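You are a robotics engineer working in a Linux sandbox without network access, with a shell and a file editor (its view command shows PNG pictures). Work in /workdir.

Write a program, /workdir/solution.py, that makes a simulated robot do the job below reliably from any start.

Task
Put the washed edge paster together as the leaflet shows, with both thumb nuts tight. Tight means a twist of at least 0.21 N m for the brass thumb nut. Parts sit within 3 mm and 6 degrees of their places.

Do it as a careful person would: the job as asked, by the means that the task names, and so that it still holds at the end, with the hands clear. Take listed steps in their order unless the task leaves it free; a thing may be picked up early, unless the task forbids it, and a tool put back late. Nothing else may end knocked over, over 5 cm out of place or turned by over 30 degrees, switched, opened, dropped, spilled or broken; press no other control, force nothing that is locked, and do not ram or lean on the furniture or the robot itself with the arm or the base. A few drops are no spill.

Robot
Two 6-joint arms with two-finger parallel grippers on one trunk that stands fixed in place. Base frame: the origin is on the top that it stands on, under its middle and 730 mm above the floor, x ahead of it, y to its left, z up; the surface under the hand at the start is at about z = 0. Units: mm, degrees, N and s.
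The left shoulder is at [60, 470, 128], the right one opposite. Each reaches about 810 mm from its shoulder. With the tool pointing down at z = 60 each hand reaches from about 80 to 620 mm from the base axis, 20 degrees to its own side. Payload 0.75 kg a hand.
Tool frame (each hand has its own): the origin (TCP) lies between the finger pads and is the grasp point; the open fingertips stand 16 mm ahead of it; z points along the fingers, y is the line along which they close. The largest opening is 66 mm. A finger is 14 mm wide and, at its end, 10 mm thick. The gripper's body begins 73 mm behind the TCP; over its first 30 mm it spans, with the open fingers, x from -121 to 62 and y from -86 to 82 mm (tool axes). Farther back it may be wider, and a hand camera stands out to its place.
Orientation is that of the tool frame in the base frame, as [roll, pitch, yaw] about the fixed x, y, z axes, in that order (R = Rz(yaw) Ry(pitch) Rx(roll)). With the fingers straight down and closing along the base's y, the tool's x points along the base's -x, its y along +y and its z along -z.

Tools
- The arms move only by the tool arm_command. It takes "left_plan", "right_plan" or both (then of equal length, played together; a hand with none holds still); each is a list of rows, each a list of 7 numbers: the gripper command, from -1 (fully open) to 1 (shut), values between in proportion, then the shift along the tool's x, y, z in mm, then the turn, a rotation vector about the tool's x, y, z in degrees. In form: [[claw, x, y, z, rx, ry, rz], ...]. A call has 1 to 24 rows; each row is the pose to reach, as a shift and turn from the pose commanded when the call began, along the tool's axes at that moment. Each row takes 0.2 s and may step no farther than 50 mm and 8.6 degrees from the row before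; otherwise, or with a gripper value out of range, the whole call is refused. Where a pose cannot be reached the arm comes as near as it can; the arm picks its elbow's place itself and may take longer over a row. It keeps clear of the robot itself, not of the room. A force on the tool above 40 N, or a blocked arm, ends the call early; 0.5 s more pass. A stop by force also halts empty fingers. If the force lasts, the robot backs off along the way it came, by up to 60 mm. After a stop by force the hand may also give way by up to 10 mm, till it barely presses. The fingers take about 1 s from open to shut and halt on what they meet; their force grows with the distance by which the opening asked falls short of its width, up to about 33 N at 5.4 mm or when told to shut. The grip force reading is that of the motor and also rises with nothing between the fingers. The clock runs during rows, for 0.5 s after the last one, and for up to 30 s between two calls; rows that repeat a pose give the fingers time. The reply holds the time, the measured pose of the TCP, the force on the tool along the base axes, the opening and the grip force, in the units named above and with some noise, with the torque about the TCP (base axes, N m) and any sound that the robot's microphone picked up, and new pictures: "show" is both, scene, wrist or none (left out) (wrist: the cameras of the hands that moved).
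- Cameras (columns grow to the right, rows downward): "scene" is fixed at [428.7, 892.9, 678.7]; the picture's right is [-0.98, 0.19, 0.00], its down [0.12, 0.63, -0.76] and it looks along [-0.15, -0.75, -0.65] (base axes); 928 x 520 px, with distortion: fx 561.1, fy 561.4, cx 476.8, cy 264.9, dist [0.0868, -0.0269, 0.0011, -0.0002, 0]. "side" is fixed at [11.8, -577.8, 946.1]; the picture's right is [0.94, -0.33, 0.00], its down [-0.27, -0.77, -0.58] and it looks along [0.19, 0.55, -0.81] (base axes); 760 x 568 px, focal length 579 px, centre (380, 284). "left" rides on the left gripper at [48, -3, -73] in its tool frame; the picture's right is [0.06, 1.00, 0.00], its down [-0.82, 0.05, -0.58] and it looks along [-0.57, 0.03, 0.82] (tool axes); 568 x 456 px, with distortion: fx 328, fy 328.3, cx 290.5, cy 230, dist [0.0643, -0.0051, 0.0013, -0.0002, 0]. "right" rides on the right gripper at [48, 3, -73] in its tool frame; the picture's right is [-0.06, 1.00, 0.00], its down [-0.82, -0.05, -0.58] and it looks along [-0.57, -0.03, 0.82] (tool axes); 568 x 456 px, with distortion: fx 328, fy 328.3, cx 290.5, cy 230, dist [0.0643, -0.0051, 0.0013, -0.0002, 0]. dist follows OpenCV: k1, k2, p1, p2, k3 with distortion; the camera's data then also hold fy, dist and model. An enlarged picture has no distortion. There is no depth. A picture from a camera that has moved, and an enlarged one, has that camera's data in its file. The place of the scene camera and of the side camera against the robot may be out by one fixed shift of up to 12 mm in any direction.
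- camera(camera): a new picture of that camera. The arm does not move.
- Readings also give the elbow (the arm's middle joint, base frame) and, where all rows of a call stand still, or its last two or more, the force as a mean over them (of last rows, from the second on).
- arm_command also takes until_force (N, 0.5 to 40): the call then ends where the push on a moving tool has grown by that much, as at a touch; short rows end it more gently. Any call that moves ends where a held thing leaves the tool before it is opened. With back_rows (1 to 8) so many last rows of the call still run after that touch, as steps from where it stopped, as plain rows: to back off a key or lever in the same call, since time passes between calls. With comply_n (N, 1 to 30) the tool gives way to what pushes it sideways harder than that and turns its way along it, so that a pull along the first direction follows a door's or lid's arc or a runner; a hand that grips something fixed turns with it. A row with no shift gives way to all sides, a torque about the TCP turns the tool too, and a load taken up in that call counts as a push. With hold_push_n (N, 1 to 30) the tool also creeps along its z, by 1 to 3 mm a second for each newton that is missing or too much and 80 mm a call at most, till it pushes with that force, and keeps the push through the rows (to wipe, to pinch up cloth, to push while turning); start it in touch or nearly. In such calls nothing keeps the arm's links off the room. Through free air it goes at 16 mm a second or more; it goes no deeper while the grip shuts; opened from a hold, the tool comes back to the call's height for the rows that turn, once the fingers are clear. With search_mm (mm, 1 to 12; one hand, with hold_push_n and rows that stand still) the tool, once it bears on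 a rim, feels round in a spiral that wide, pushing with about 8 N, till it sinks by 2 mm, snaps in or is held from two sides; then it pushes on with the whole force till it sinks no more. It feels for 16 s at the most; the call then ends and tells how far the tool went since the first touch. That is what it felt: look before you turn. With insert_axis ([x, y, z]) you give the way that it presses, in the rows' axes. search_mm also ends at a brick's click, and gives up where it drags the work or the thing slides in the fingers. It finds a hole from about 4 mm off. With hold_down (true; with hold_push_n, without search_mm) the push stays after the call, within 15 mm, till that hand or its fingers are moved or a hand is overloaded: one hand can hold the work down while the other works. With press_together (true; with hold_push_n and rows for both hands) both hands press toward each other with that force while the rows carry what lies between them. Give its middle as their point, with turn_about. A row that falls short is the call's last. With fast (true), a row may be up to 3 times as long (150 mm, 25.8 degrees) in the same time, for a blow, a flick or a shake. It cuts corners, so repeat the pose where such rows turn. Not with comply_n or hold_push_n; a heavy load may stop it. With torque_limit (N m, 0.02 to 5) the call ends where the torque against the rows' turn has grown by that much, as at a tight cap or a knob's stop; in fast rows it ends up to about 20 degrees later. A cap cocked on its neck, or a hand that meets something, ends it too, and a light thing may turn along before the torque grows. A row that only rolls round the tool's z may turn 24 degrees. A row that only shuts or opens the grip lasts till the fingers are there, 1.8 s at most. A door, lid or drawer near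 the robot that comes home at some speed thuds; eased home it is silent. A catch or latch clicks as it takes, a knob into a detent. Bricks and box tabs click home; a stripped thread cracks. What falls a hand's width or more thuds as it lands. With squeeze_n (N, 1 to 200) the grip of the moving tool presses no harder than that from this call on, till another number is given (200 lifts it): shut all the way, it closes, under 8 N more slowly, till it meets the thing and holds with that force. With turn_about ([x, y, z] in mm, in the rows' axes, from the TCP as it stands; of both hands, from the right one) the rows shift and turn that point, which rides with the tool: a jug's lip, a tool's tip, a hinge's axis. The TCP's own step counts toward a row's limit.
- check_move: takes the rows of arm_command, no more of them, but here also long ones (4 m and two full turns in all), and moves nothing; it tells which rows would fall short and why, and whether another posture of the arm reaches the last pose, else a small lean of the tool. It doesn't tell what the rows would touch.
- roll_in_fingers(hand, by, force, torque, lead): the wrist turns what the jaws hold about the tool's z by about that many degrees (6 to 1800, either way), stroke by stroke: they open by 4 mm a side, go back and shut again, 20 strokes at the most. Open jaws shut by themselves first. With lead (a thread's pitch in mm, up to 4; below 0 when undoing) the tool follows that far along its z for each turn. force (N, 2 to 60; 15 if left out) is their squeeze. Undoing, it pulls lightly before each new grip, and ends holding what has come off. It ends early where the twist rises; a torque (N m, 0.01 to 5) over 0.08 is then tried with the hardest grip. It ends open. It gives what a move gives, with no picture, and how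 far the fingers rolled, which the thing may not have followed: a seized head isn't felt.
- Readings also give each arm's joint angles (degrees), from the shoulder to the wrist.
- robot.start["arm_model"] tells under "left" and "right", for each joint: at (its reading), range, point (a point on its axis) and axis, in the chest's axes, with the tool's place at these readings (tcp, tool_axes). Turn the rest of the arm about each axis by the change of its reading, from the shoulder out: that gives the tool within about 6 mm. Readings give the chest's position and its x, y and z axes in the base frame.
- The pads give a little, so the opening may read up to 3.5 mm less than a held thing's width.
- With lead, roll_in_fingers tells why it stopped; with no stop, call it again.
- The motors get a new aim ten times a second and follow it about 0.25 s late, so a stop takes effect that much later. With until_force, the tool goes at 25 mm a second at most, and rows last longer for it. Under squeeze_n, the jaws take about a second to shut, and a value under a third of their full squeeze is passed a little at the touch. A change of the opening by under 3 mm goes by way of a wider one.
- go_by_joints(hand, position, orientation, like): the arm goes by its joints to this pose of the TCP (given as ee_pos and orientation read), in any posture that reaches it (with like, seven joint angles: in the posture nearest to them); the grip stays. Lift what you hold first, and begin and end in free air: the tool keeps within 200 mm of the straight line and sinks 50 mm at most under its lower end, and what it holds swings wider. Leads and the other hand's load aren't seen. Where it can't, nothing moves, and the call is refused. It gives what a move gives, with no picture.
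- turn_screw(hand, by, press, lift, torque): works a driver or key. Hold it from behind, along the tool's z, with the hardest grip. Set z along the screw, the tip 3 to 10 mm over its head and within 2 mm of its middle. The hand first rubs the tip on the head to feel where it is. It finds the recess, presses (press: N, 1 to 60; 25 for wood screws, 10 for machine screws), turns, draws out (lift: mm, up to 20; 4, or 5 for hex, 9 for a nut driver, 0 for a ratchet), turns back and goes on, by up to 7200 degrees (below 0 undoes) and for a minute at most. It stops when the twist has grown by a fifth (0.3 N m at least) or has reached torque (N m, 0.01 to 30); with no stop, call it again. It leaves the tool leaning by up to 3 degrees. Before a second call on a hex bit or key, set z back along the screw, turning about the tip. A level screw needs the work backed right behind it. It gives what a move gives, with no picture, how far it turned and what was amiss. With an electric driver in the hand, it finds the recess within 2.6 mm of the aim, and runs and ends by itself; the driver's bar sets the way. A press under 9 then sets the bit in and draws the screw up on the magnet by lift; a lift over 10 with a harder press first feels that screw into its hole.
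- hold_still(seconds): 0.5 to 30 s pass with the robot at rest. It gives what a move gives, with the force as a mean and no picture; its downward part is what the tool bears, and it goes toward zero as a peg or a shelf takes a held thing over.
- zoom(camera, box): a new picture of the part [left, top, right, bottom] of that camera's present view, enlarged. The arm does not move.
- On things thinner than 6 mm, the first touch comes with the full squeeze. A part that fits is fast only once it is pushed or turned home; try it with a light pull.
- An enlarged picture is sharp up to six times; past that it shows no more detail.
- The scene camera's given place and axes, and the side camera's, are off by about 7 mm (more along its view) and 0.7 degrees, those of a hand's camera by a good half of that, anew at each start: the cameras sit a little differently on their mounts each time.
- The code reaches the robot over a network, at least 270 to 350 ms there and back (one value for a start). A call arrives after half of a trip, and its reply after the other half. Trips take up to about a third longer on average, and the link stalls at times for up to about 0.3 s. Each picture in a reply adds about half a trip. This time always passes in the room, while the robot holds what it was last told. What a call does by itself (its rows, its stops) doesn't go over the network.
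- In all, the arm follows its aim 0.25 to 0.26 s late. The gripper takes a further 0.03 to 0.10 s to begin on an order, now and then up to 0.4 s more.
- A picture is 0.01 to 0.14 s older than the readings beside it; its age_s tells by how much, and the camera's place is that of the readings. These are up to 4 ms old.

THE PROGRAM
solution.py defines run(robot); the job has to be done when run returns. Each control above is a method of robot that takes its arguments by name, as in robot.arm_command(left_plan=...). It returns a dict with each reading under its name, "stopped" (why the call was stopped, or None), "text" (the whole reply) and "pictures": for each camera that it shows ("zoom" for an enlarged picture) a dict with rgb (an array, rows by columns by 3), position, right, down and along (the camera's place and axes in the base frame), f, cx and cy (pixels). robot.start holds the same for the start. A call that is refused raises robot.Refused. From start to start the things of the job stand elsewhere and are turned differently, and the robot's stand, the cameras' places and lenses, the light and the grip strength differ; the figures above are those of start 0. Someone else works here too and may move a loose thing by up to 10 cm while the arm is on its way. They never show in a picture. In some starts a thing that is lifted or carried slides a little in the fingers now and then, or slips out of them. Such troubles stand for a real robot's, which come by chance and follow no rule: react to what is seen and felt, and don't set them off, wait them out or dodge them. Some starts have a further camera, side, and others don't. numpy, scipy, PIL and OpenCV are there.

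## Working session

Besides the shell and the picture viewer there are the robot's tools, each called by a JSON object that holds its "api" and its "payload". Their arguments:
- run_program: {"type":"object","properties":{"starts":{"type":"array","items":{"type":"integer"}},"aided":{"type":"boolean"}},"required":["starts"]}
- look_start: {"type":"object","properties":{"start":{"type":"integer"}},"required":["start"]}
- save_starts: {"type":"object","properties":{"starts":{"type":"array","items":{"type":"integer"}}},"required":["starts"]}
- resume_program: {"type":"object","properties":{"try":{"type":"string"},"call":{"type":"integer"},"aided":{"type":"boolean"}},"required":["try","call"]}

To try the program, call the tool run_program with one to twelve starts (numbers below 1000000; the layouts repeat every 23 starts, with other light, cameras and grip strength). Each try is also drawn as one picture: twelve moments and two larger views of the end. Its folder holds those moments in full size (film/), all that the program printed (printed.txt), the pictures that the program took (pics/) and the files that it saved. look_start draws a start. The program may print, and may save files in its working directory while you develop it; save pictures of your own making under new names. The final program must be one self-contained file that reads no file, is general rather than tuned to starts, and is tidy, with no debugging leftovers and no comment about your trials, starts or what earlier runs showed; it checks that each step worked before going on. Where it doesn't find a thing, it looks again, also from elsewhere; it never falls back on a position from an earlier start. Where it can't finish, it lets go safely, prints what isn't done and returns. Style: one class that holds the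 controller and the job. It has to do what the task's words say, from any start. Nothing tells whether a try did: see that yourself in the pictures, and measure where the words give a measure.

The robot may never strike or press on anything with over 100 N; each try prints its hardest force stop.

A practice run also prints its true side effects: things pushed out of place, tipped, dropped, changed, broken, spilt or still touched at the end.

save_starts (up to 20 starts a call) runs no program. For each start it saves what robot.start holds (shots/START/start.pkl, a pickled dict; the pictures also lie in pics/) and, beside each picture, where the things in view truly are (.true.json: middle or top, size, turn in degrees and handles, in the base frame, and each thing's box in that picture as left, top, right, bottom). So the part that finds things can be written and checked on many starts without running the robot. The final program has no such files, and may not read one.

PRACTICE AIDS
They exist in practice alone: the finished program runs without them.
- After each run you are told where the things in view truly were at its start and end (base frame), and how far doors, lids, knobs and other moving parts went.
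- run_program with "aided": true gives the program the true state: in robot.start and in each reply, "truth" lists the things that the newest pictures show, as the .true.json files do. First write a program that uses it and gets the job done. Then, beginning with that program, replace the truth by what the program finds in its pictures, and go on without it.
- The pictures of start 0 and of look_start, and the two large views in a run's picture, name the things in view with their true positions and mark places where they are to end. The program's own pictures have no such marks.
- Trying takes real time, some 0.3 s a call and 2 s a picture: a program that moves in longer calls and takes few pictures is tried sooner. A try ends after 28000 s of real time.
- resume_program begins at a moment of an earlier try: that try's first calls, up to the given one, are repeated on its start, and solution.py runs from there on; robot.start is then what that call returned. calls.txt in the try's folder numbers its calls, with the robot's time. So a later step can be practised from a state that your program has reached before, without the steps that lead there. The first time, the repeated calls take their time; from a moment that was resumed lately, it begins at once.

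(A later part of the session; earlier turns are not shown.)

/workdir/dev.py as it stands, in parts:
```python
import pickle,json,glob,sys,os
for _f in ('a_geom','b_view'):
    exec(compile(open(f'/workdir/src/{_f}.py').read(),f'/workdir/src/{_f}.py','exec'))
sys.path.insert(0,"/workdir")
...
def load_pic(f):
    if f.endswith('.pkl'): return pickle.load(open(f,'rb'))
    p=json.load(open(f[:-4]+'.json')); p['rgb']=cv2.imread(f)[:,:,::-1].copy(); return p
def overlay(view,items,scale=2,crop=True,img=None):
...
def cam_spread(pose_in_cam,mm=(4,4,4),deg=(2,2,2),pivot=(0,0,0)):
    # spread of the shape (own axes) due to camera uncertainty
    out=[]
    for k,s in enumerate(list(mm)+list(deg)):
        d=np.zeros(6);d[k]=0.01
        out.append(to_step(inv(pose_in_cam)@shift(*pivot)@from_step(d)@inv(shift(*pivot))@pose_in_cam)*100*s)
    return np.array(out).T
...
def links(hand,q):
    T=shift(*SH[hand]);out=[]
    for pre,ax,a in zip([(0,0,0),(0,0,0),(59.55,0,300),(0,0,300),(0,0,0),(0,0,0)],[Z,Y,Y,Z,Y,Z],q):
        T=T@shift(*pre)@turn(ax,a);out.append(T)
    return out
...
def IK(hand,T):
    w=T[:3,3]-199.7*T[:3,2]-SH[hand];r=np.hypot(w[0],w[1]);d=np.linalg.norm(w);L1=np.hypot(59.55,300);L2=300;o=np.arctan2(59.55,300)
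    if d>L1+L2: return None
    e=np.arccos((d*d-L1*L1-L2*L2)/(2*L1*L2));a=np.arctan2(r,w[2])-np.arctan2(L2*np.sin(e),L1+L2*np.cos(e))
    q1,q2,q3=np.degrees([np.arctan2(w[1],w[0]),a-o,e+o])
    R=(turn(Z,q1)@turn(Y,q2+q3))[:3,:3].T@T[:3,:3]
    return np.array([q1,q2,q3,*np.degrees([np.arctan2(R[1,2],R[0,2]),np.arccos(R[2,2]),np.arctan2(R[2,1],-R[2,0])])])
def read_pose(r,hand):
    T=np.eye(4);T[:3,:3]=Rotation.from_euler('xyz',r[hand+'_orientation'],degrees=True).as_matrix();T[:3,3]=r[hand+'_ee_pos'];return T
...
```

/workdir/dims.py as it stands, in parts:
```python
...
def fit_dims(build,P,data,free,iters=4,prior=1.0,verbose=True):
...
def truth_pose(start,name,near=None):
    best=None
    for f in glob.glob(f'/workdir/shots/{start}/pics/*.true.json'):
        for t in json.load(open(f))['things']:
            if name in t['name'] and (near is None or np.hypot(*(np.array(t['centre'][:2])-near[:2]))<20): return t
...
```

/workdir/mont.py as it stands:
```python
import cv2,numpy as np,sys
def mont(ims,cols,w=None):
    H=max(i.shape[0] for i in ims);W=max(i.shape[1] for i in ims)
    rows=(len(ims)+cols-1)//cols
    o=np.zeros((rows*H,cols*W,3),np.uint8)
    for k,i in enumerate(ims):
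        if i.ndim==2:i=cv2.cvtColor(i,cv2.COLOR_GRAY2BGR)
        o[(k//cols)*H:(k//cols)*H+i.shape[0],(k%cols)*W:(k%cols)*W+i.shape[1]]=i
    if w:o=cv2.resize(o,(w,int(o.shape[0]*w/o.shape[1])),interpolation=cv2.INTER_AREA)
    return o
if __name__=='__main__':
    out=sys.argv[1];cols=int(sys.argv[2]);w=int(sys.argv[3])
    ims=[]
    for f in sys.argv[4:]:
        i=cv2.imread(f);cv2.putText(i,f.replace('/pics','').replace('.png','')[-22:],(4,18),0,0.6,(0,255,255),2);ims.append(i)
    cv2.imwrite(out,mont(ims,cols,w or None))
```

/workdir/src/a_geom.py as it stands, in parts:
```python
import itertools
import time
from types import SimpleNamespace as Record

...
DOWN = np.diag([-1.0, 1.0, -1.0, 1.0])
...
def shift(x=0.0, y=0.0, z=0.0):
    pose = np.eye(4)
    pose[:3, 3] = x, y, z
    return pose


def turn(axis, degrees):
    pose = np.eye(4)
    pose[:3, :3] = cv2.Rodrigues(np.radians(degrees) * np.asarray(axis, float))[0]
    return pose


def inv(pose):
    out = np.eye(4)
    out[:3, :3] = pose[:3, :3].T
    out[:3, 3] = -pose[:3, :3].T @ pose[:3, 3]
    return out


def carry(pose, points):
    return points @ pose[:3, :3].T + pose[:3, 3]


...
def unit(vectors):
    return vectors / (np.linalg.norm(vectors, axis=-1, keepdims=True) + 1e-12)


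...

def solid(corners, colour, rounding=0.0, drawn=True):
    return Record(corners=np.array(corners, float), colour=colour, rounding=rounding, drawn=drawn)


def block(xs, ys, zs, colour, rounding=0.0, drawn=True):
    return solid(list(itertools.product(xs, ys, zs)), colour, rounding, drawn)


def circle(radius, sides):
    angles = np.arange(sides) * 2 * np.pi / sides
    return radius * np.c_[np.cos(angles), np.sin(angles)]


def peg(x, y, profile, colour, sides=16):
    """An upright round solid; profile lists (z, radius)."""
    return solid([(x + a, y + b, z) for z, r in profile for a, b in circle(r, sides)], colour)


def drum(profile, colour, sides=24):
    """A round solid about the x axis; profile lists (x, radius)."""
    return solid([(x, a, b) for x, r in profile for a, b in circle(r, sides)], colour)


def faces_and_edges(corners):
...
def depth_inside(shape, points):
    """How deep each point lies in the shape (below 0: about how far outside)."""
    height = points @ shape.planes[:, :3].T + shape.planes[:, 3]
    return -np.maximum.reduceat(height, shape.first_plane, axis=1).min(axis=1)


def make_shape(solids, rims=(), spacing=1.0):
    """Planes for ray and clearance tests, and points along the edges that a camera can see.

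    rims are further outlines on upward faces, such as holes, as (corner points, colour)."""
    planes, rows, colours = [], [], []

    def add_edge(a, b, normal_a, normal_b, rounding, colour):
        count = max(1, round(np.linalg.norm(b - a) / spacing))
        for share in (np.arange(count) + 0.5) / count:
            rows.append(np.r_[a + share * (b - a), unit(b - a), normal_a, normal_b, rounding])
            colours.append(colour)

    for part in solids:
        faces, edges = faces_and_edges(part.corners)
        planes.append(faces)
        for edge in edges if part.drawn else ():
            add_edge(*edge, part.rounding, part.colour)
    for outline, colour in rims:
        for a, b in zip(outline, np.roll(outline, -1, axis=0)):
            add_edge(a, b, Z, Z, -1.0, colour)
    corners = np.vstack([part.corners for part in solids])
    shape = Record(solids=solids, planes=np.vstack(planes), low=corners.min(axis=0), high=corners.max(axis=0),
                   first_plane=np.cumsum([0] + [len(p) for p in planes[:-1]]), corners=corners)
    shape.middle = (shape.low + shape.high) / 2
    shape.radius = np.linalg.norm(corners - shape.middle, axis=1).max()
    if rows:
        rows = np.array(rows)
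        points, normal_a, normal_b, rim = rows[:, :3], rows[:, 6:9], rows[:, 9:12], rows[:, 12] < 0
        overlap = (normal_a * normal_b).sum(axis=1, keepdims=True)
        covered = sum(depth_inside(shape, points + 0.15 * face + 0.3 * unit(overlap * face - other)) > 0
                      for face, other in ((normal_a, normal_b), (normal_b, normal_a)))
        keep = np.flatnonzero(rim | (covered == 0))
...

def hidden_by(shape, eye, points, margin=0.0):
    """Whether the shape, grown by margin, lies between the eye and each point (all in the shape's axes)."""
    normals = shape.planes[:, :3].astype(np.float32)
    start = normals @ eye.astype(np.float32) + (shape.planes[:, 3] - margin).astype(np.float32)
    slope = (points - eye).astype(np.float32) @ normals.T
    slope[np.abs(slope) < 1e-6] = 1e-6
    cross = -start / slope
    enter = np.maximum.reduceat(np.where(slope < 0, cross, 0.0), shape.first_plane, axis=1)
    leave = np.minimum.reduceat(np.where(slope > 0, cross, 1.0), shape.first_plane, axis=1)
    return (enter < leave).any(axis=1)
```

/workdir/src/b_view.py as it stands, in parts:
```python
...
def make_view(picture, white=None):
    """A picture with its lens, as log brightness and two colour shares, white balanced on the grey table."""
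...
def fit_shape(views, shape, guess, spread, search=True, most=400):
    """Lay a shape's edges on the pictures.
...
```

View /workdir/v/a.jpg

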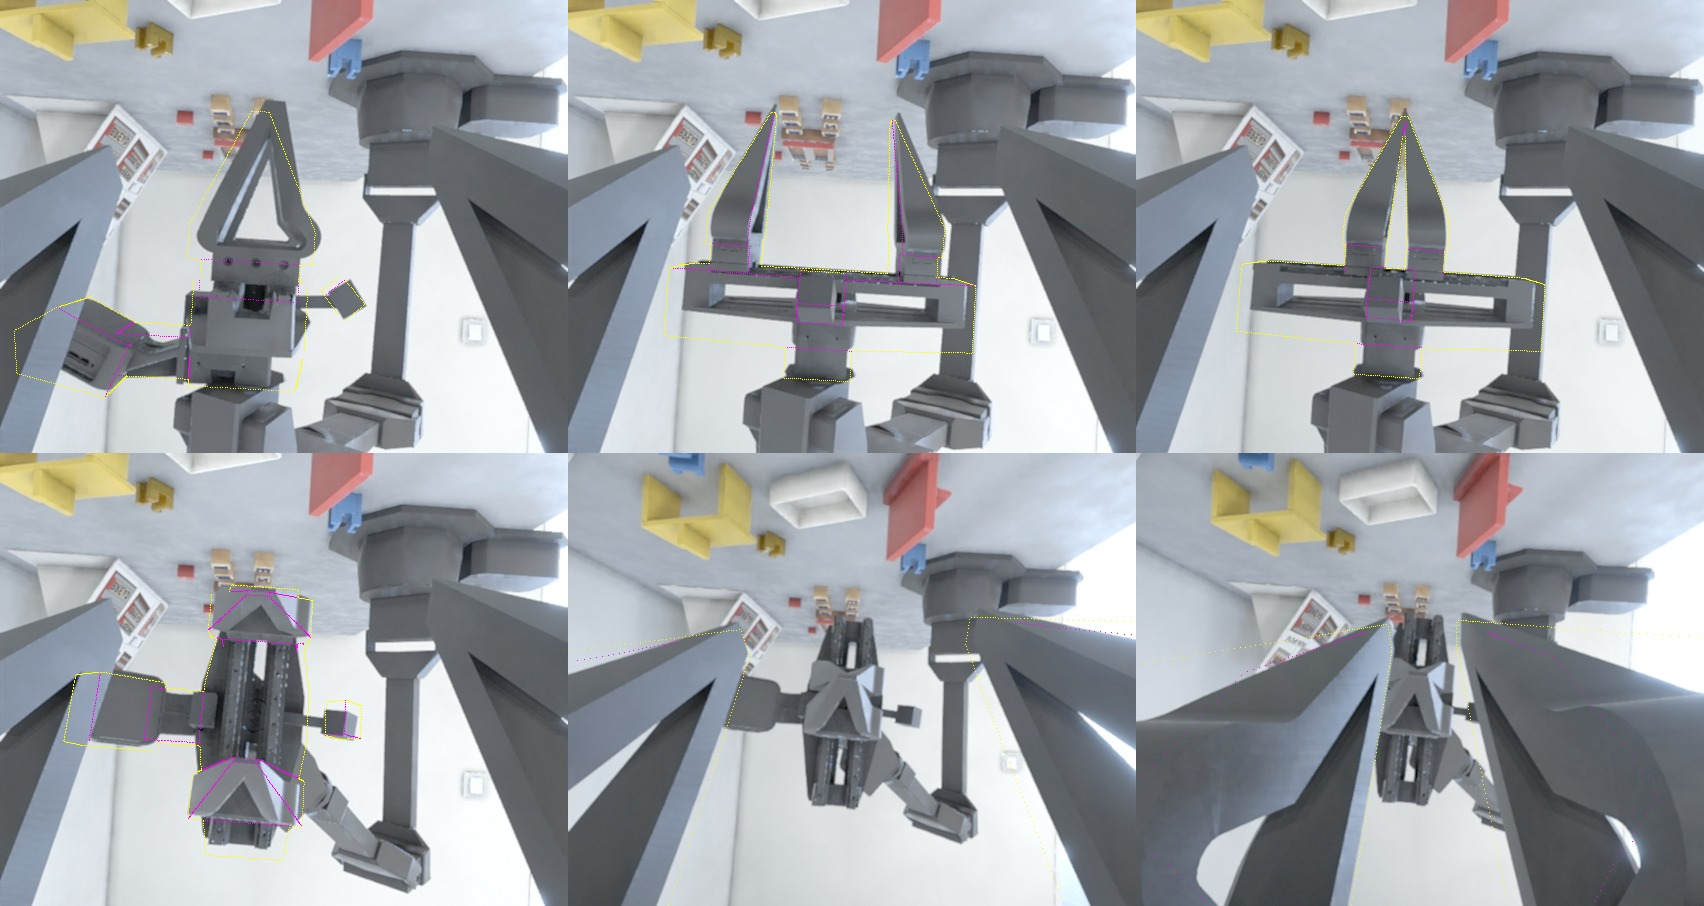

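```bash
cd /workdir && cat > t9.py <<'EOF'
exec(open('/workdir/dev.py').read())
def torques(hand,q):
    L=links(hand,q)
    masses=[(1,0.8,(20,0,200)),(2,0.32,(0,0,110)),(3,0.41,(0,0,260)),(4,0.115,(0,0,47)),(5,0.55,(0,0,120))]
    tau=np.zeros(6)
    for j,ax in enumerate([Z,Y,Y,Z,Y,Z]):
        a=L[j][:3,:3]@ax
        for k,m,c in masses:
            if k>=j: tau[j]+=a@np.cross((carry(L[k],np.array(c,float))-L[j][:3,3])/1000,[0,0,-9.81*m])
    return tau
for s in (1,7,22):
    tr,log=pickle.load(open(f'runs/007_start{s}/log.pkl','rb'))
    for hand in ('left','right'):
        R=[];prev=None
        for e in log:
            if e[1]!=hand:continue
            c=IK(hand,e[2]);q=IK(hand,read_pose(e[3],hand))
            if prev is not None and np.abs(q-prev).max()>0.01: R.append((c-q,q-prev,torques(hand,q),q))
            prev=q
        lag,dq,tau,q=(np.array(x) for x in zip(*R))
        out=[]
        for j in range(6):
            m=np.abs(dq[:,j])>0.9
            A=np.c_[np.ones(m.sum()),np.sign(dq[m,j]),tau[m,j],np.sign(dq[m,j])*np.abs(tau[m,j])]
            if j in(0,5):A=A[:,:2]
            w=np.linalg.lstsq(A,lag[m,j],rcond=None)[0];out.append(f'{w} {np.std(lag[m,j]-A@w):.2f}')
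        print(s,hand,' | '.join(out))
print(np.c_[q[-20:,1:3],tau[-20:,1:3],dq[-20:,1:3],lag[-20:,1:3]])
for s in range(0,23,6):
    st=pickle.load(open(f'shots/{s}/start.pkl','rb'));print(st['arm_model']['left']['joints'][:2] if 'joints' in st['arm_model']['left'] else st['arm_model']['left'])
EOF
python3 t9.py | cut -c1-330
```

```text
1 left [-0.01  0.07] 0.08 | [-0.43 -0.4  -0.09  0.15] 0.12 | [ 1.   -0.52 -0.32  0.19] 0.20 | [ 0.01  0.02 -0.6   1.03] 0.11 | [-0.05  0.1  -0.11  0.23] 0.18 | [-0.06  0.2 ] 0.14
1 right [-0.04  0.06] 0.11 | [ 0.71  0.09 -0.23  0.11] 0.15 | [ 1.54 -2.02 -0.46  0.56] 0.29 | [ 0.05  0.16 -0.36  0.4 ] 0.10 | [-0.04  0.24 -0.21  0.01] 0.26 | [-0.05  0.19] 0.14
7 left [-0.49  0.62] 2.14 | [ 3.76 -3.18 -0.72  0.61] 1.84 | [ 1.01 -1.98 -0.23  0.65] 2.12 | [0.05 0.05 2.81 4.29] 0.29 | [  0.68   2.13  -5.86 -14.96] 1.90 | [-5.24  5.4 ] 28.51
7 right [-0.02  0.05] 0.11 | [ 0.82  0.56 -0.24  0.04] 0.14 | [ 0.14 -0.59 -0.13  0.22] 0.23 | [-0.04  0.23 -0.61 -0.16] 0.11 | [-0.03  0.15 -0.47  0.08] 0.20 | [-0.    0.21] 0.17
22 left [0.02 0.11] 0.07 | [-0.24  0.77 -0.09 -0.01] 0.13 | [ 0.74  2.74 -0.27 -0.53] 0.19 | [-0.02  0.15 -0.99 -0.08] 0.07 | [0.02 0.19 0.44 0.63] 0.24 | [0.05 0.22] 0.16
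22 right [0.02 0.05] 0.11 | [-0.82 -0.96 -0.04  0.22] 0.11 | [ 2.57  1.95 -0.67 -0.33] 0.28 | [-0.04  0.23 -0.17 -0.2 ] 0.14 | [-0.05  0.19  0.47  0.09] 0.21 | [-0.02  0.19] 0.14
[[ 18.36  72.     7.38   4.67   0.18  -1.49  -0.18  -1.03]
 [ 35.51  48.24   8.65   4.56  17.15 -23.76  -0.13  -1.3 ]
 [ 33.81  52.56   8.53   4.57  -1.71   4.32  -2.15   0.05]
 [ 31.81  54.47   8.36   4.55  -1.99   1.91  -2.16   0.14]
 [ 13.93  77.44   7.     4.69 -17.89  22.97  -1.73  -0.1 ]
 [ 38.44  44.52   8.89   4.6   24.51 -32.91  -0.05  -1.44]
 [ 38.24  45.82   8.9    4.62  -0.2    1.29  -1.85  -0.73]
 [ 11.28  82.08   6.77   4.71 -26.96  36.27  -1.72  -0.04]
 [ 31.59  59.08   8.62   4.81  20.31 -23.01  -0.4   -0.84]
 [ 31.32  60.37   8.56   4.78  -0.27   1.29  -2.13  -0.13]
 [ 31.09  57.44   8.16   4.4   -0.23  -2.92  -0.78  -0.6 ]
 [ 29.38  67.25   8.28   4.65  -1.72   9.8   -2.23   0.24]
 [ 26.89  70.08   8.11   4.68  -2.49   2.84  -1.74  -0.59]
 [ 27.89  65.     8.11   4.6    1.    -5.08  -0.43  -0.79]
 [ 28.55  63.62   8.16   4.59   0.66  -1.38  -0.6   -0.49]
 [ 27.91  61.94   8.11   4.6   -0.64  -1.67  -1.96  -0.82]
 [ 36.84  48.77   8.77   4.59   8.94 -13.18  -0.12  -1.32]
 [ 27.24  55.51   8.07   4.61  -9.6    6.74  -2.01  -0.04]
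 [ 27.52  57.62   8.11   4.63   0.28   2.11  -0.28  -0.15]
 [ 24.1   65.85   7.86   4.65  -3.42   8.23  -1.94  -0.13]]
{'at': [50.68, 10.46, 0.0, 68.68, 0.06, 101.74, 50.49], 'range': [[-175.0, 175.0], [-104.0, 70.0], [0.0, 0.0], [2.0, 178.0], [-175.0, 175.0], [-105.0, 126.0], [-175.0, 175.0]], 'point': [[60.0, 470.0, -48.0], [60.0, 470.0, 0.0], [60.0, 470.0, 0.0], [131.6, 382.6, 284.2], [256.1, 230.6, 321.9], [318.3, 154.7, 340.8], [317.2, 155.
{'at': [50.98, 12.37, 0.0, 66.22, -0.06, 102.28, 50.77], 'range': [[-175.0, 175.0], [-104.0, 70.0], [0.0, 0.0], [2.0, 178.0], [-175.0, 175.0], [-105.0, 126.0], [-175.0, 175.0]], 'point': [[60.0, 470.0, -48.0], [60.0, 470.0, 0.0], [60.0, 470.0, 0.0], [137.1, 374.9, 280.3], [260.5, 222.6, 319.9], [322.2, 146.4, 339.6], [321.3, 147
{'at': [0.1, -2.15, 0.0, 78.69, -0.14, 104.37, 0.04], 'range': [[-175.0, 175.0], [-104.0, 70.0], [0.0, 0.0], [2.0, 178.0], [-175.0, 175.0], [-105.0, 126.0], [-175.0, 175.0]], 'point': [[60.0, 470.0, -48.0], [60.0, 470.0, 0.0], [60.0, 470.0, 0.0], [108.2, 469.9, 302.1], [302.7, 469.6, 348.6], [400.0, 469.4, 371.9], [398.3, 469.7,
{'at': [51.62, 16.31, 0.0, 60.4, 0.0, 104.25, 51.36], 'range': [[-175.0, 175.0], [-104.0, 70.0], [0.0, 0.0], [2.0, 178.0], [-175.0, 175.0], [-105.0, 126.0], [-175.0, 175.0]], 'point': [[60.0, 470.0, -48.0], [60.0, 470.0, 0.0], [60.0, 470.0, 0.0], [147.8, 359.1, 271.2], [268.6, 206.6, 317.2], [329.1, 130.3, 340.2], [328.0, 131.6,
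```

```bash
cd /workdir && python3 - <<'EOF'
import re
s=open('src/a_geom.py').read()
s=s.replace('''    planes, rows, colours = [], [], []

    def add_edge''','''    planes, rows, colours, wire = [], [], [], []

    def add_edge''')
s=s.replace('''        for edge in edges if part.drawn else ():
            add_edge(*edge, part.rounding, part.colour)
''','''        for edge in edges:
            wire.append(np.linspace(edge[0], edge[1], int(np.linalg.norm(edge[1] - edge[0]) / coarse) + 2))
            if part.colour:
                add_edge(*edge, part.rounding, part.colour)
''')
s=s.replace("def make_shape(solids, rims=(), spacing=1.0):","def make_shape(solids, rims=(), spacing=1.0, coarse=5.0):")
s=s.replace('''def solid(corners, colour, rounding=0.0, drawn=True):
    return Record(corners=np.array(corners, float), colour=colour, rounding=rounding, drawn=drawn)


def block(xs, ys, zs, colour, rounding=0.0, drawn=True):
    return solid(list(itertools.product(xs, ys, zs)), colour, rounding, drawn)
''','''def solid(corners, colour=None, rounding=0.0):
    """A convex solid. One without a colour is only kept clear of, and never looked for in a picture."""
    return Record(corners=np.array(corners, float), colour=colour, rounding=rounding)


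def block(xs, ys, zs, colour=None, rounding=0.0):
    return solid(list(itertools.product(xs, ys, zs)), colour, rounding)
''')
s=s.replace("def peg(x, y, profile, colour, sides=16):","def peg(x, y, profile, colour=None, sides=16):")
s=s.replace('''    shape.middle = (shape.low''','''    wire = np.vstack(wire)
    shape.wire = wire[np.unique((wire / 2).round(), axis=0, return_index=True)[1]]
    shape.middle = (shape.low''')
s=s.replace('''def hidden_by(''','''def gap_between(shape_a, pose_a, shape_b, pose_b, far=30.0):
    """About how far apart two shapes are; below 0 where they overlap, and at most far."""
    if np.linalg.norm(carry(pose_a, shape_a.middle) - carry(pose_b, shape_b.middle)) > (
            shape_a.radius + shape_b.radius + far):
        return far
    gap, between = far, inv(pose_b) @ pose_a
    for shape, points in ((shape_b, carry(between, shape_a.wire)), (shape_a, carry(inv(between), shape_b.wire))):
        points = points[((points > shape.low - gap) & (points < shape.high + gap)).all(axis=1)]
        if len(points):
            gap = min(gap, -depth_inside(shape, points).max())
    return gap


def hidden_by(''')
s=s.replace('''    height = points @ shape.planes[:, :3].T + shape.planes[:, 3]
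    return -np.maximum.reduceat(height, shape.first_plane, axis=1).min(axis=1)
''','''    height = shape.planes[:, :3] @ points.T + shape.planes[:, 3:]
    return -np.min([face.max(axis=0) for face in np.split(height, shape.first_plane[1:])], axis=0)
''')
s=s.replace("import itertools\nimport time\n","import functools\nimport itertools\n")
open('src/a_geom.py','w').write(s)
EOF
cat > src/c_models.py <<'EOF'


# ---------------------------------------------------------------- the edge paster and what stands around it

def frame_shape():
    """Origin under the middle of the base plate; x to the right and y to the rear, seen from the label."""
    parts = [block((-105, 105), (-80, 80), (0, 14), "green", 3.0)]

    def wall(xs, ys, top, rounding=0.4):
        parts.append(block(xs, ys, (13.99, top), "green", rounding))

    for side in (-1, 1):
        def across(*values):
            return [side * value for value in values]

        wall(across(71.85, 84.15), (19.9, 41.7), 93, 1.0)
        wall(across(71.85, 84.15), (-25.7, -3.9), 93, 1.0)
        wall(across(71.85, 84.15), (-25.7, 41.7), 34, 1.0)
        parts.append(peg(78 * side, 31, [(92.99, 4), (117.8, 4), (119, 3)], "steel"))
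        parts.append(peg(78 * side, -15, [(92.99, 3), (99.8, 3), (101.8, 2)], "steel"))
        wall(across(46.6, 50.6), (-10, 26), 22)
        wall((-30, 30), np.add(8, across(28.1, 32)), 22)
        wall(across(40.6, 45.6), (42.2, 67.6), 26)
        for xs, ys in (((40.5, 44.5), (-73.4, -22.7)), ((53.6, 57.6), (-73.4, -22.7)),
                       ((40.5, 57.6), (-73.4, -69.6)), ((40.5, 57.6), (-26.6, -22.7))):
            wall(across(*xs), ys, 26)
    wall((-45.6, 45.6), (62.6, 67.6), 26)
    wall((-30, 30), (39.9, 43.4), 22)
    return make_shape(parts, spacing=1.5)


def bearing_shape(colour, floor, height):
    parts = [block((-13, 13), (-11.1, 11.1), (0, floor), colour)]
    for side in (-1, 1):
        cheek = [(5.5, floor - 0.01), (11.1, floor - 0.01), (11.1, height), (7.2, height), (5.5, height - 1.7)]
        parts.append(solid([(x, side * y, z) for x in (-13, 13) for y, z in cheek], colour))
        flange = [(8.3, 0), (13, 0), (13, height), (6.8, height), (6.8, 3)]
        parts += [solid([(end * x, side * y, z) for y in (11.09, 16) for x, z in flange], colour) for end in (-1, 1)]
    return make_shape(parts, spacing=0.5)


def roller_shape(radius, knob):
    parts = [drum([(-94, 5), (101 if knob else 94, 5)], "steel", 16),
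             drum([(-64, 6.5), (-62, 8), (62, 8), (64, 6.5)], "steel"),
             drum([(-38, radius - 0.7), (-37.3, radius), (37.3, radius), (38, radius - 0.7)], "steel", 36)]
    if knob:
        parts.append(drum([(100, 24), (102, 26), (112, 26), (114, 24)], "red", 36))
    return make_shape(parts)


def rounded_outline(half_x, half_y, radius, z):
    corner = circle(radius, 16)
    return np.array([(sx * (half_x - radius) + corner[k % 16, 0], sy * (half_y - radius) + corner[k % 16, 1], z)
                     for first, (sx, sy) in enumerate(((1, 1), (-1, 1), (-1, -1), (1, -1)))
                     for k in range(4 * first, 4 * first + 5)])


def trough_shape():
    body = solid(np.vstack([rounded_outline(46, 27.5, 2.5, z) for z in (0, 26)]), "white", 0.6)
    return make_shape([body], [(rounded_outline(43.2, 24.7, 1.0, 25.8), "white")])


def keeper_shape():
    holes = [(np.c_[circle(4.6, 24) + (0, y), np.full(24, z)], "steel") for y in (-23, 23) for z in (0, 12)]
    return make_shape([block((-11, 11), (-36, 36), (0, 12), "steel", 0.3)], holes, 0.7)


def nut_shape():
    parts = [peg(0, 0, [(5.5, 13.75), (17, 13.75)], "gold", 24), peg(0, 0, [(0, 8.5), (5.51, 8.5)], "gold", 24)]
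    return make_shape(parts, [(np.c_[circle(4.25, 24), np.full(24, z)], "gold") for z in (0, 17)], 0.5)


def wiper_shape():
    return make_shape([block((-40, 40), (0, 10), (0, 75), "red", 0.5), block((-40, 40), (0, 18), (0, 14), "red", 0.5),
                       block((-37, 37), (-17.5, 0.01), (35, 39), "red", 0.5)])


def feed_table_shape():
    legs = [block((45 * side, 53 * side), (-27, 15), (0, 55), "gold", 0.6) for side in (-1, 1)]
    return make_shape([block((-53, 53), (-27, 27), (49, 55), "gold", 0.6),
                       block((-4, 4), (-27, 11), (49, 78), "gold", 0.6)] + legs)


@functools.lru_cache(maxsize=None)
def hand_shape(opening):
    """The gripper in its tool axes, opened by a whole number of millimetres."""
    parts = []
    for side in (-1, 1):
        wedge = ((16, 4.5, 0, 1.8), (-47, 28, 5.5, 26.5), (-59, 28, 6.5, 26.5), (-74, 22, 6.5, 26.5))
        parts.append(solid([(end * x, side * (opening / 2 + y), z)
                            for z, x, *ys in wedge for y in ys for end in (-1, 1)]))
    parts += [solid([(a * x, b * y, z) for x, y in ((22, 80), (31, 15)) for a in (-1, 1) for b in (-1, 1)
                     for z in (-74, -108)]),
              solid([(x, y, z) for x, z in ((-121, -102), (-100, -89), (-28, -103), (-28, -125), (-118, -138))
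                     for y in (-23, 23)]),
              solid([(x, y, z) for x, z in ((52, -68), (30, -76), (30, -86), (53, -92), (64, -81)) for y in (-10, 10)]),
              block((-34, 34), (-42, 42), (-235, -108))]
    return make_shape(parts, coarse=6.0)


def grasps_round(point, axis, width, bite=6.0, cost=0.0):
    """Grasps that close along the axis on the point, from every side; the fingertips pass it by bite."""
    side = np.roll(axis, 1)
    level = np.eye(4)
    level[:3] = np.c_[np.cross(axis, side), axis, side, point]
    return [(level @ turn(Y, angle) @ turn(Z, flip) @ shift(z=bite - FINGERTIP), width, cost)
            for angle in range(0, 360, 10) for flip in (0, 180)]


def resting_poses(shape, centre, twins):
    """The different ways in which a shape with this centre of mass can lie on the table, upright first."""
    planes, downs, rests = faces_and_edges(shape.corners)[0], [], []
    for plane in planes[np.argsort(planes[:, 2])]:
        down, height = plane[:3], plane[:3] @ centre + plane[3]
        stable = (planes[:, :3] @ (centre - height * down) + planes[:, 3]).max() < 1e-3
        if stable and all((twins[:, :3, :3] @ down @ other).max() < 0.985 for other in downs):
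            axis = np.cross(down, -Z) if abs(down[2]) < 0.9999 else X
            downs.append(down)
            rests.append(shift(z=-plane[3]) @ turn(unit(axis), np.degrees(np.arccos(np.clip(-down[2], -1, 1)))))
    return rests


def make_kind(name, shape, colour, centre=(0, 0, 0), grasps=(), twins=(np.eye(4),), round_about=None):
    """twins are the turns that lay the part onto itself; round_about is the axis of a round part."""
    kind = Record(name=name, shape=shape, colour=colour, twins=np.array(twins), round_about=round_about,
                  centre=np.array(centre, float), rests=[np.eye(4)])
    if grasps:
        kind.grasps, kind.widths, kind.costs = (np.array(column) for column in zip(*grasps))
        kind.rests = resting_poses(shape, kind.centre, kind.twins)
    return kind


FINGERTIP = 16.0
HALF_TURNS = [np.eye(4), turn(Z, 180)]
ROLLS = [turn(X, angle) for angle in range(0, 360, 10)]

FRAME = make_kind("frame", frame_shape(), "green")
CRADLE = make_kind("cradle", make_shape([block((-75, 75), (-62, 62), (0, 8), "wood")]), "wood", twins=HALF_TURNS)
TROUGH = make_kind("trough", trough_shape(), "white", (0, 0, 10), grasps_round((0, 0, 20), Y, 55), HALF_TURNS)
BRASS_BEARING = make_kind(
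    "brass bearing", bearing_shape("gold", 12, 24), "gold", (0, 0, 11),
    grasps_round((0, 0, 9), X, 26, 5), HALF_TURNS)
BLUE_BEARING = make_kind(
    "blue bearing", bearing_shape("blue", 22, 34), "blue", (0, 0, 15),
    grasps_round((0, 0, 19), X, 26, 5), HALF_TURNS)
STEEL_ROLLER = make_kind(
    "steel roller", roller_shape(18, True), "red", (10, 0, 0), grasps_round((10, 0, 0), Y, 36, 9), ROLLS, X)
RUBBER_ROLLER = make_kind(
    "rubber roller", roller_shape(15, False), "steel", (0, 0, 0), grasps_round((0, 0, 0), Y, 30, 9),
    [half @ roll for half in HALF_TURNS for roll in ROLLS], X)
KEEPER = make_kind(
    "keeper plate", keeper_shape(), "steel", (0, 0, 6), grasps_round((0, 0, 6), X, 22, 3),
    HALF_TURNS + [shift(z=12) @ turn(axis, 180) for axis in (X, Y)])
NUT = make_kind(
    "thumb nut", nut_shape(), "gold", (0, 0, 10), grasps_round((0, 0, 11), X, 27.5, 5),
    [turn(Z, angle) for angle in range(0, 360, 15)], Z)
FEED_TABLE = make_kind(
    "feed table", feed_table_shape(), "gold", (0, -3, 43), grasps_round((0, -5, 66), X, 8, 7))
WIPER = make_kind("wiper", wiper_shape(), "red", (0, 5, 34), grasps_round((0, 5, 60), Y, 10, 8))

# The leaflet's steps: the part, its places in the frame, and the height of its origin where it first meets the frame.
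STEPS = [(TROUGH, [(0, 8, 14)], 22),
         (BRASS_BEARING, [(-78, 8, 34), (78, 8, 34)], 93),
         (STEEL_ROLLER, [(0, 8, 51)], 64),
         (BLUE_BEARING, [(-78, 8, 58), (78, 8, 58)], 93),
         (RUBBER_ROLLER, [(0, 8, 85)], 98),
         (KEEPER, [(-78, 8, 93), (78, 8, 93)], 119),
         (NUT, [(-78, 31, 105), (78, 31, 105)], 119),
         (FEED_TABLE, [(0, -42, 14)], 26),
         (WIPER, [(0, 44, 14)], 26)]
EOF
python3 - <<'EOF'
s=open('/workdir/src/a_geom.py').read()
s=s.replace('''    rims are further outlines on upward faces, such as holes, as (corner points, colour)."""''','''    rims are further outlines on its top or bottom, such as holes, as (corner points, colour)."""''')
s=s.replace('''        for a, b in zip(outline, np.roll(outline, -1, axis=0)):
            add_edge(a, b, Z, Z, -1.0, colour)''','''        facing = Z if outline[0, 2] > 0 else -Z
        for a, b in zip(outline, np.roll(outline, -1, axis=0)):
            add_edge(a, b, facing, facing, -1.0, colour)''')
open('/workdir/src/a_geom.py','w').write(s)
s=open('/workdir/dev.py').read()
s=s.replace("import pickle,json,glob,sys,os\nfor _f in ('a_geom','b_view'):\n    exec(compile(open(f'/workdir/src/{_f}.py').read(),f'/workdir/src/{_f}.py','exec'))","import pickle,json,glob,sys,os,time\nfor _f in sorted(glob.glob('/workdir/src/*.py')):\n    exec(compile(open(_f).read(),_f,'exec'))")
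open('/workdir/dev.py','w').write(s)
EOF
time python3 -c "
exec(open('/workdir/dev.py').read())
for k,_,_ in STEPS: print(k.name,len(k.shape.wire),[(-r[2,:3]).round(2).tolist()+[round(r[2,3],1)] for r in k.rests])
print(len(FRAME.shape.wire),len(hand_shape(20).wire))
t=time.time()
for i in range(100): g=gap_between(hand_shape(30),shift(78,8,60)@turn(Z,90)@DOWN,FRAME.shape,np.eye(4))
print(g,(time.time()-t)*10,'ms')
ims=[cv2.imread(f) for f in ['runs/004_start8/pics/003_zoom.png','shots/1/pics/000_side.png','shots/2/pics/000_scene.png']]
cv2.imwrite('v/a.jpg',np.hstack([cv2.resize(i,None,fx=520/i.shape[0],fy=520/i.shape[0]) for i in ims]))
"
```

```text
trough 192 [[-0.0, -0.0, -1.0, np.float64(0.0)], [-1.0, -0.0, -0.0, np.float64(46.0)], [-0.0, -1.0, -0.0, np.float64(27.5)], [-0.0, -0.0, 1.0, np.float64(26.0)]]
brass bearing 216 [[-0.0, -0.0, -1.0, np.float64(0.0)], [-1.0, -0.0, -0.0, np.float64(13.0)], [-0.0, -1.0, -0.0, np.float64(16.0)], [-0.0, -0.0, 1.0, np.float64(24.0)]]
steel roller 2132 [[-0.06, -0.09, -0.99, np.float64(20.0)], [-1.0, -0.0, -0.0, np.float64(94.0)], [1.0, -0.0, -0.0, np.float64(114.0)]]
blue bearing 252 [[-0.0, -0.0, -1.0, np.float64(0.0)], [-1.0, -0.0, -0.0, np.float64(13.0)], [-0.0, -1.0, -0.0, np.float64(16.0)], [-0.0, -0.0, 1.0, np.float64(34.0)]]
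rubber roller 1896 [[-0.0, -0.09, -1.0, np.float64(14.9)], [-1.0, -0.0, -0.0, np.float64(94.0)]]
keeper plate 88 [[-0.0, -0.0, -1.0, np.float64(0.0)], [-1.0, -0.0, -0.0, np.float64(11.0)], [-0.0, -1.0, -0.0, np.float64(36.0)]]
thumb nut 168 [[-0.0, -0.0, -1.0, np.float64(0.0)], [-0.58, -0.44, -0.69, np.float64(6.1)], [-0.61, 0.79, -0.0, np.float64(13.6)], [-0.0, -0.0, 1.0, np.float64(17.0)]]
feed table 355 [[-0.0, -0.0, -1.0, np.float64(0.0)], [-0.0, 0.97, -0.24, np.float64(14.6)], [-0.0, -1.0, -0.0, np.float64(27.0)], [-1.0, -0.0, -0.0, np.float64(53.0)], [1.0, -0.0, -0.0, np.float64(53.0)], [-0.0, 0.82, 0.57, np.float64(53.6)], [0.42, -0.0, 0.91, np.float64(72.3)], [-0.42, -0.0, 0.91, np.float64(72.3)], [-0.0, -0.0, 1.0, np.float64(78.0)]]
wiper 282 [[-0.0, -0.0, -1.0, np.float64(0.0)], [-0.0, -0.89, -0.45, np.float64(0.0)], [-1.0, -0.0, -0.0, np.float64(40.0)], [1.0, -0.0, -0.0, np.float64(40.0)], [-0.0, 0.99, 0.13, np.float64(19.7)], [-0.0, -0.9, 0.44, np.float64(32.8)], [-0.0, -0.0, 1.0, np.float64(75.0)]]
1688 854
8.849999999999994 1.1498165130615234 ms
real	0m3.177s
user	0m3.364s
sys	0m0.245s
```

View /workdir/v/a.jpg

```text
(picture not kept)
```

```bash
cd /workdir && ls src && cat > t10.py <<'EOF'
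exec(open('/workdir/dims.py').read())
def cr(P):
    S=[block((-75,75),(-62,62),(0,P['h']),'wood',.3)]
    for s in(-1,1):
        xs=(s*P['x0'],s*P['x1'])
        S.append(block(xs,(-P['L'],P['L']),(P['h']-.01,P['n']),'wood'))
        for a,b in((P['a0'],P['a1']),(P['b0'],P['L'])):
            for t in(-1,1):S.append(block(xs,(t*a,t*b),(P['n']-.01,36),'wood'))
    return make_shape(S)
P=dict(h=8,x0=46,x1=56,L=58,n=26,a0=12,a1=24,b0=48)
ims=[];data=[]
t=truth_pose(8,'cradle');T=shift(*t['centre'][:2],0)@turn(Z,t['yaw'])
v=make_view(load_pic('runs/004_start8/pics/003_zoom.png'));g=inv(v.pose)@T
f=fit_shape([(v,np.eye(4),[])],cr(P),g,cam_spread(g,(8,8,8),(.7,.7,1)));print(f.support);data.append(dict(view=v,pose=f.pose,screens=[]))
t=truth_pose(1,'cradle');T=shift(*t['centre'][:2],0)@turn(Z,t['yaw'])
for n in('steel_50','steel_6','steel_96'):
    p=load_pic(f'runs/005_start1/{n}.pkl');p=p[0] if isinstance(p,(list,tuple)) else p
    v=make_view(p);g=inv(v.pose)@T
    f=fit_shape([(v,np.eye(4),[])],cr(P),g,cam_spread(g,(4,4,4),(2,2,2),(0,0,-100)));print(f.support);data.append(dict(view=v,pose=f.pose,screens=[]))
P=fit_dims(cr,P,data,list(P),6,3.0)
ims=[overlay(d['view'],[(cr(P),d['pose'],[])],1,False)[:450,:560] for d in data]
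cv2.imwrite('v/a.jpg',np.hstack(ims[:3]))
EOF
python3 t10.py
```

```text
a_geom.py
b_view.py
c_models.pyTraceback (most recent call last):
  File "/workdir/t10.py", line 12, in <module>
    t=truth_pose(8,'cradle');T=shift(*t['centre'][:2],0)@turn(Z,t['yaw'])
                                      ~^^^^^^^^^^
TypeError: 'NoneType' object is not subscriptable
```

View /workdir/v/a.jpg

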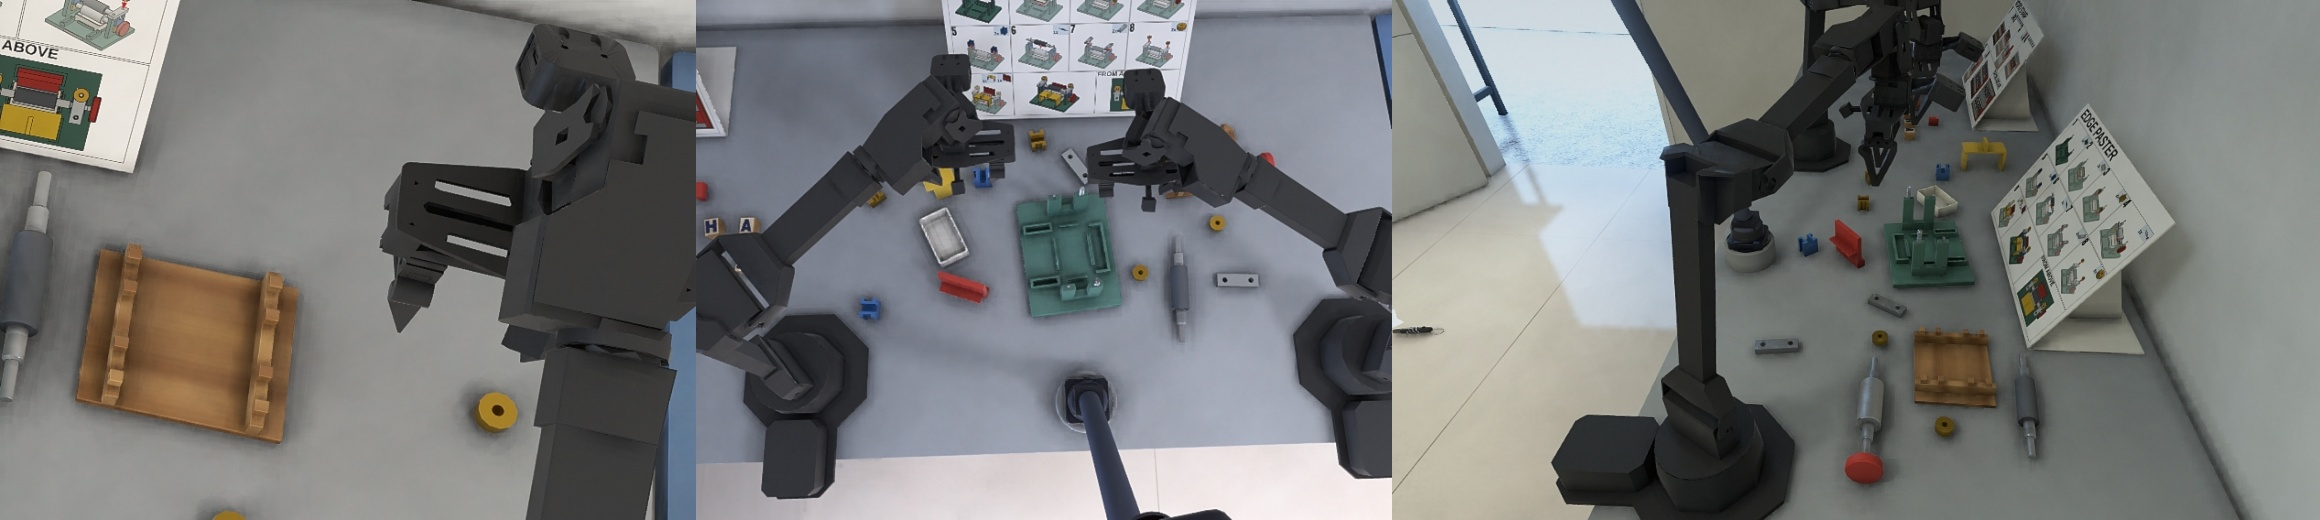

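```bash
cd /workdir && grep -A17 -- '--- 8 ' lay.txt | cut -c1-120; grep -c cradle lay.txt; grep leaflet lay.txt | awk '{printf "%s%s%s %s %s %s %s | ", $2,$3,$4,$5,$6,$7,$8}'; cat runs/004_start8/pics/003_zoom.json | head -c 600
```

```text
--- 8 ['scene', 'right', 'left', 'side'] [300.2, 470.3, 324.8] [300.2, -470.6, 320.7] [-0.2, -0.2, 128.1] [60.0, 470.0, 
   blue bearing [148, 55, 17] [26, 32, 34] -172.0 0 
   blue bearing [532, 204, 17] [26, 32, 34] 25.0 0 
   brass bearing [275, 255, 12] [26, 32, 24] -107.0 0 
   brass bearing [395, 67, 12] [26, 32, 24] -46.0 0 
   brass thumb nut [256, -414, 9] [28, 28, 17] -157.0 0 
   brass thumb nut [387, -592, 9] [28, 28, 17] -22.0 0 
   edge paster frame [312, -100, 59] [210, 160, 119] -90.0 0 
   grey rubber roller [412, -244, 15] [188, 30, 30] -180.0 0 
   keeper plate [452, -45, 6] [22, 72, 12] -49.0 0 
   keeper plate [466, -186, 6] [22, 72, 12] -110.0 0 
   letter a block [323, 486, 14] [24, 30, 27] -90.0 0 
   letter e block [255, 486, 14] [24, 30, 27] -96.0 0 
   red paste wiper [129, 339, 16] [80, 35, 75] 180.0 63 
   steel paste roller [131, -199, 21] [208, 52, 52] 71.0 3 
   white paste trough [302, 123, 13] [92, 55, 26] -31.0 0 
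   yellow feed table [420, 293, 39] [106, 54, 78] 113.0 0 
--- 9 ['scene', 'right', 'left', 'side'] [396.7, 471.2, 295.1] [299.7, -186.6, 300.4] [-0.1, 0.1, 127.9] [60.0, 470.0, 0
17
[574,50,133] [420, 193, 265] -90.0 | [624,6,133] [420, 193, 265] -90.0 | [614,-8,133] [420, 193, 265] -88.0 | [624,-50,133] [420, 193, 265] -90.0 | [625,33,133] [420, 193, 265] -90.0 | [619,2,133] [420, 193, 265] -91.0 | [605,66,133] [420, 193, 265] -90.0 | [624,-50,133] [420, 193, 265] -90.0 | [610,4,133] [420, 193, 265] -89.0 | [617,48,133] [420, 193, 265] -89.0 | [623,-71,133] [420, 193, 265] -90.0 | [620,-9,133] [420, 193, 265] -91.0 | [612,3,133] [420, 193, 265] -86.0 | [616,-10,133] [420, 193, 265] -89.0 | {"position": [-128.5, -186.0, 1172.0], "right": [0.2216, -0.9751, 0.0], "down": [-0.8867, -0.2015, -0.4161], "along": [0.4057, 0.0922, -0.9093], "f": 1855.2, "cx": -229.0, "cy": 286.6, "age_s": 0.034}
```

```bash
cd /workdir && python3 - <<'EOF'
s=open('t10.py').read()
a=s.index("t=truth_pose(8");b=s.index("t=truth_pose(1")
s=s[:a]+s[b:]
s+='''
lf=make_shape([solid([(x,y,z) for x in(-210,210) for y,z in((-96.5,3),(-92,0),(96.5,262),(92,265))],'white')])
ims=[]
for st,c in((1,'side'),(2,'scene'),(0,'scene')):
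    t=truth_pose(st,'leaflet');T=shift(*t['centre'][:2],0)@turn(Z,t['yaw'])
    v=make_view(load_pic(f'shots/{st}/pics/000_{c}.png'));ims.append(cv2.resize(overlay(v,[(lf,inv(v.pose)@T,[])],1.6,True),(560,450)))
cv2.imwrite('v/a.jpg',np.vstack([cv2.resize(cv2.imread('v/a.jpg'),(1680,450)),np.hstack(ims)]))
'''
open('t10.py','w').write(s)
EOF
python3 t10.py
```

```text
0.41682273
0.4742979
0.41507173
rms mm [0.21 0.19 0.2 ] support [0.5  0.64 0.46]
h=8.86(0.18), x0=47.52(0.09), x1=57.44(0.10), L=58.79(0.31), n=26.13(0.17), a0=12.32(0.31), a1=27.29(0.23), b0=45.66(0.17)
```

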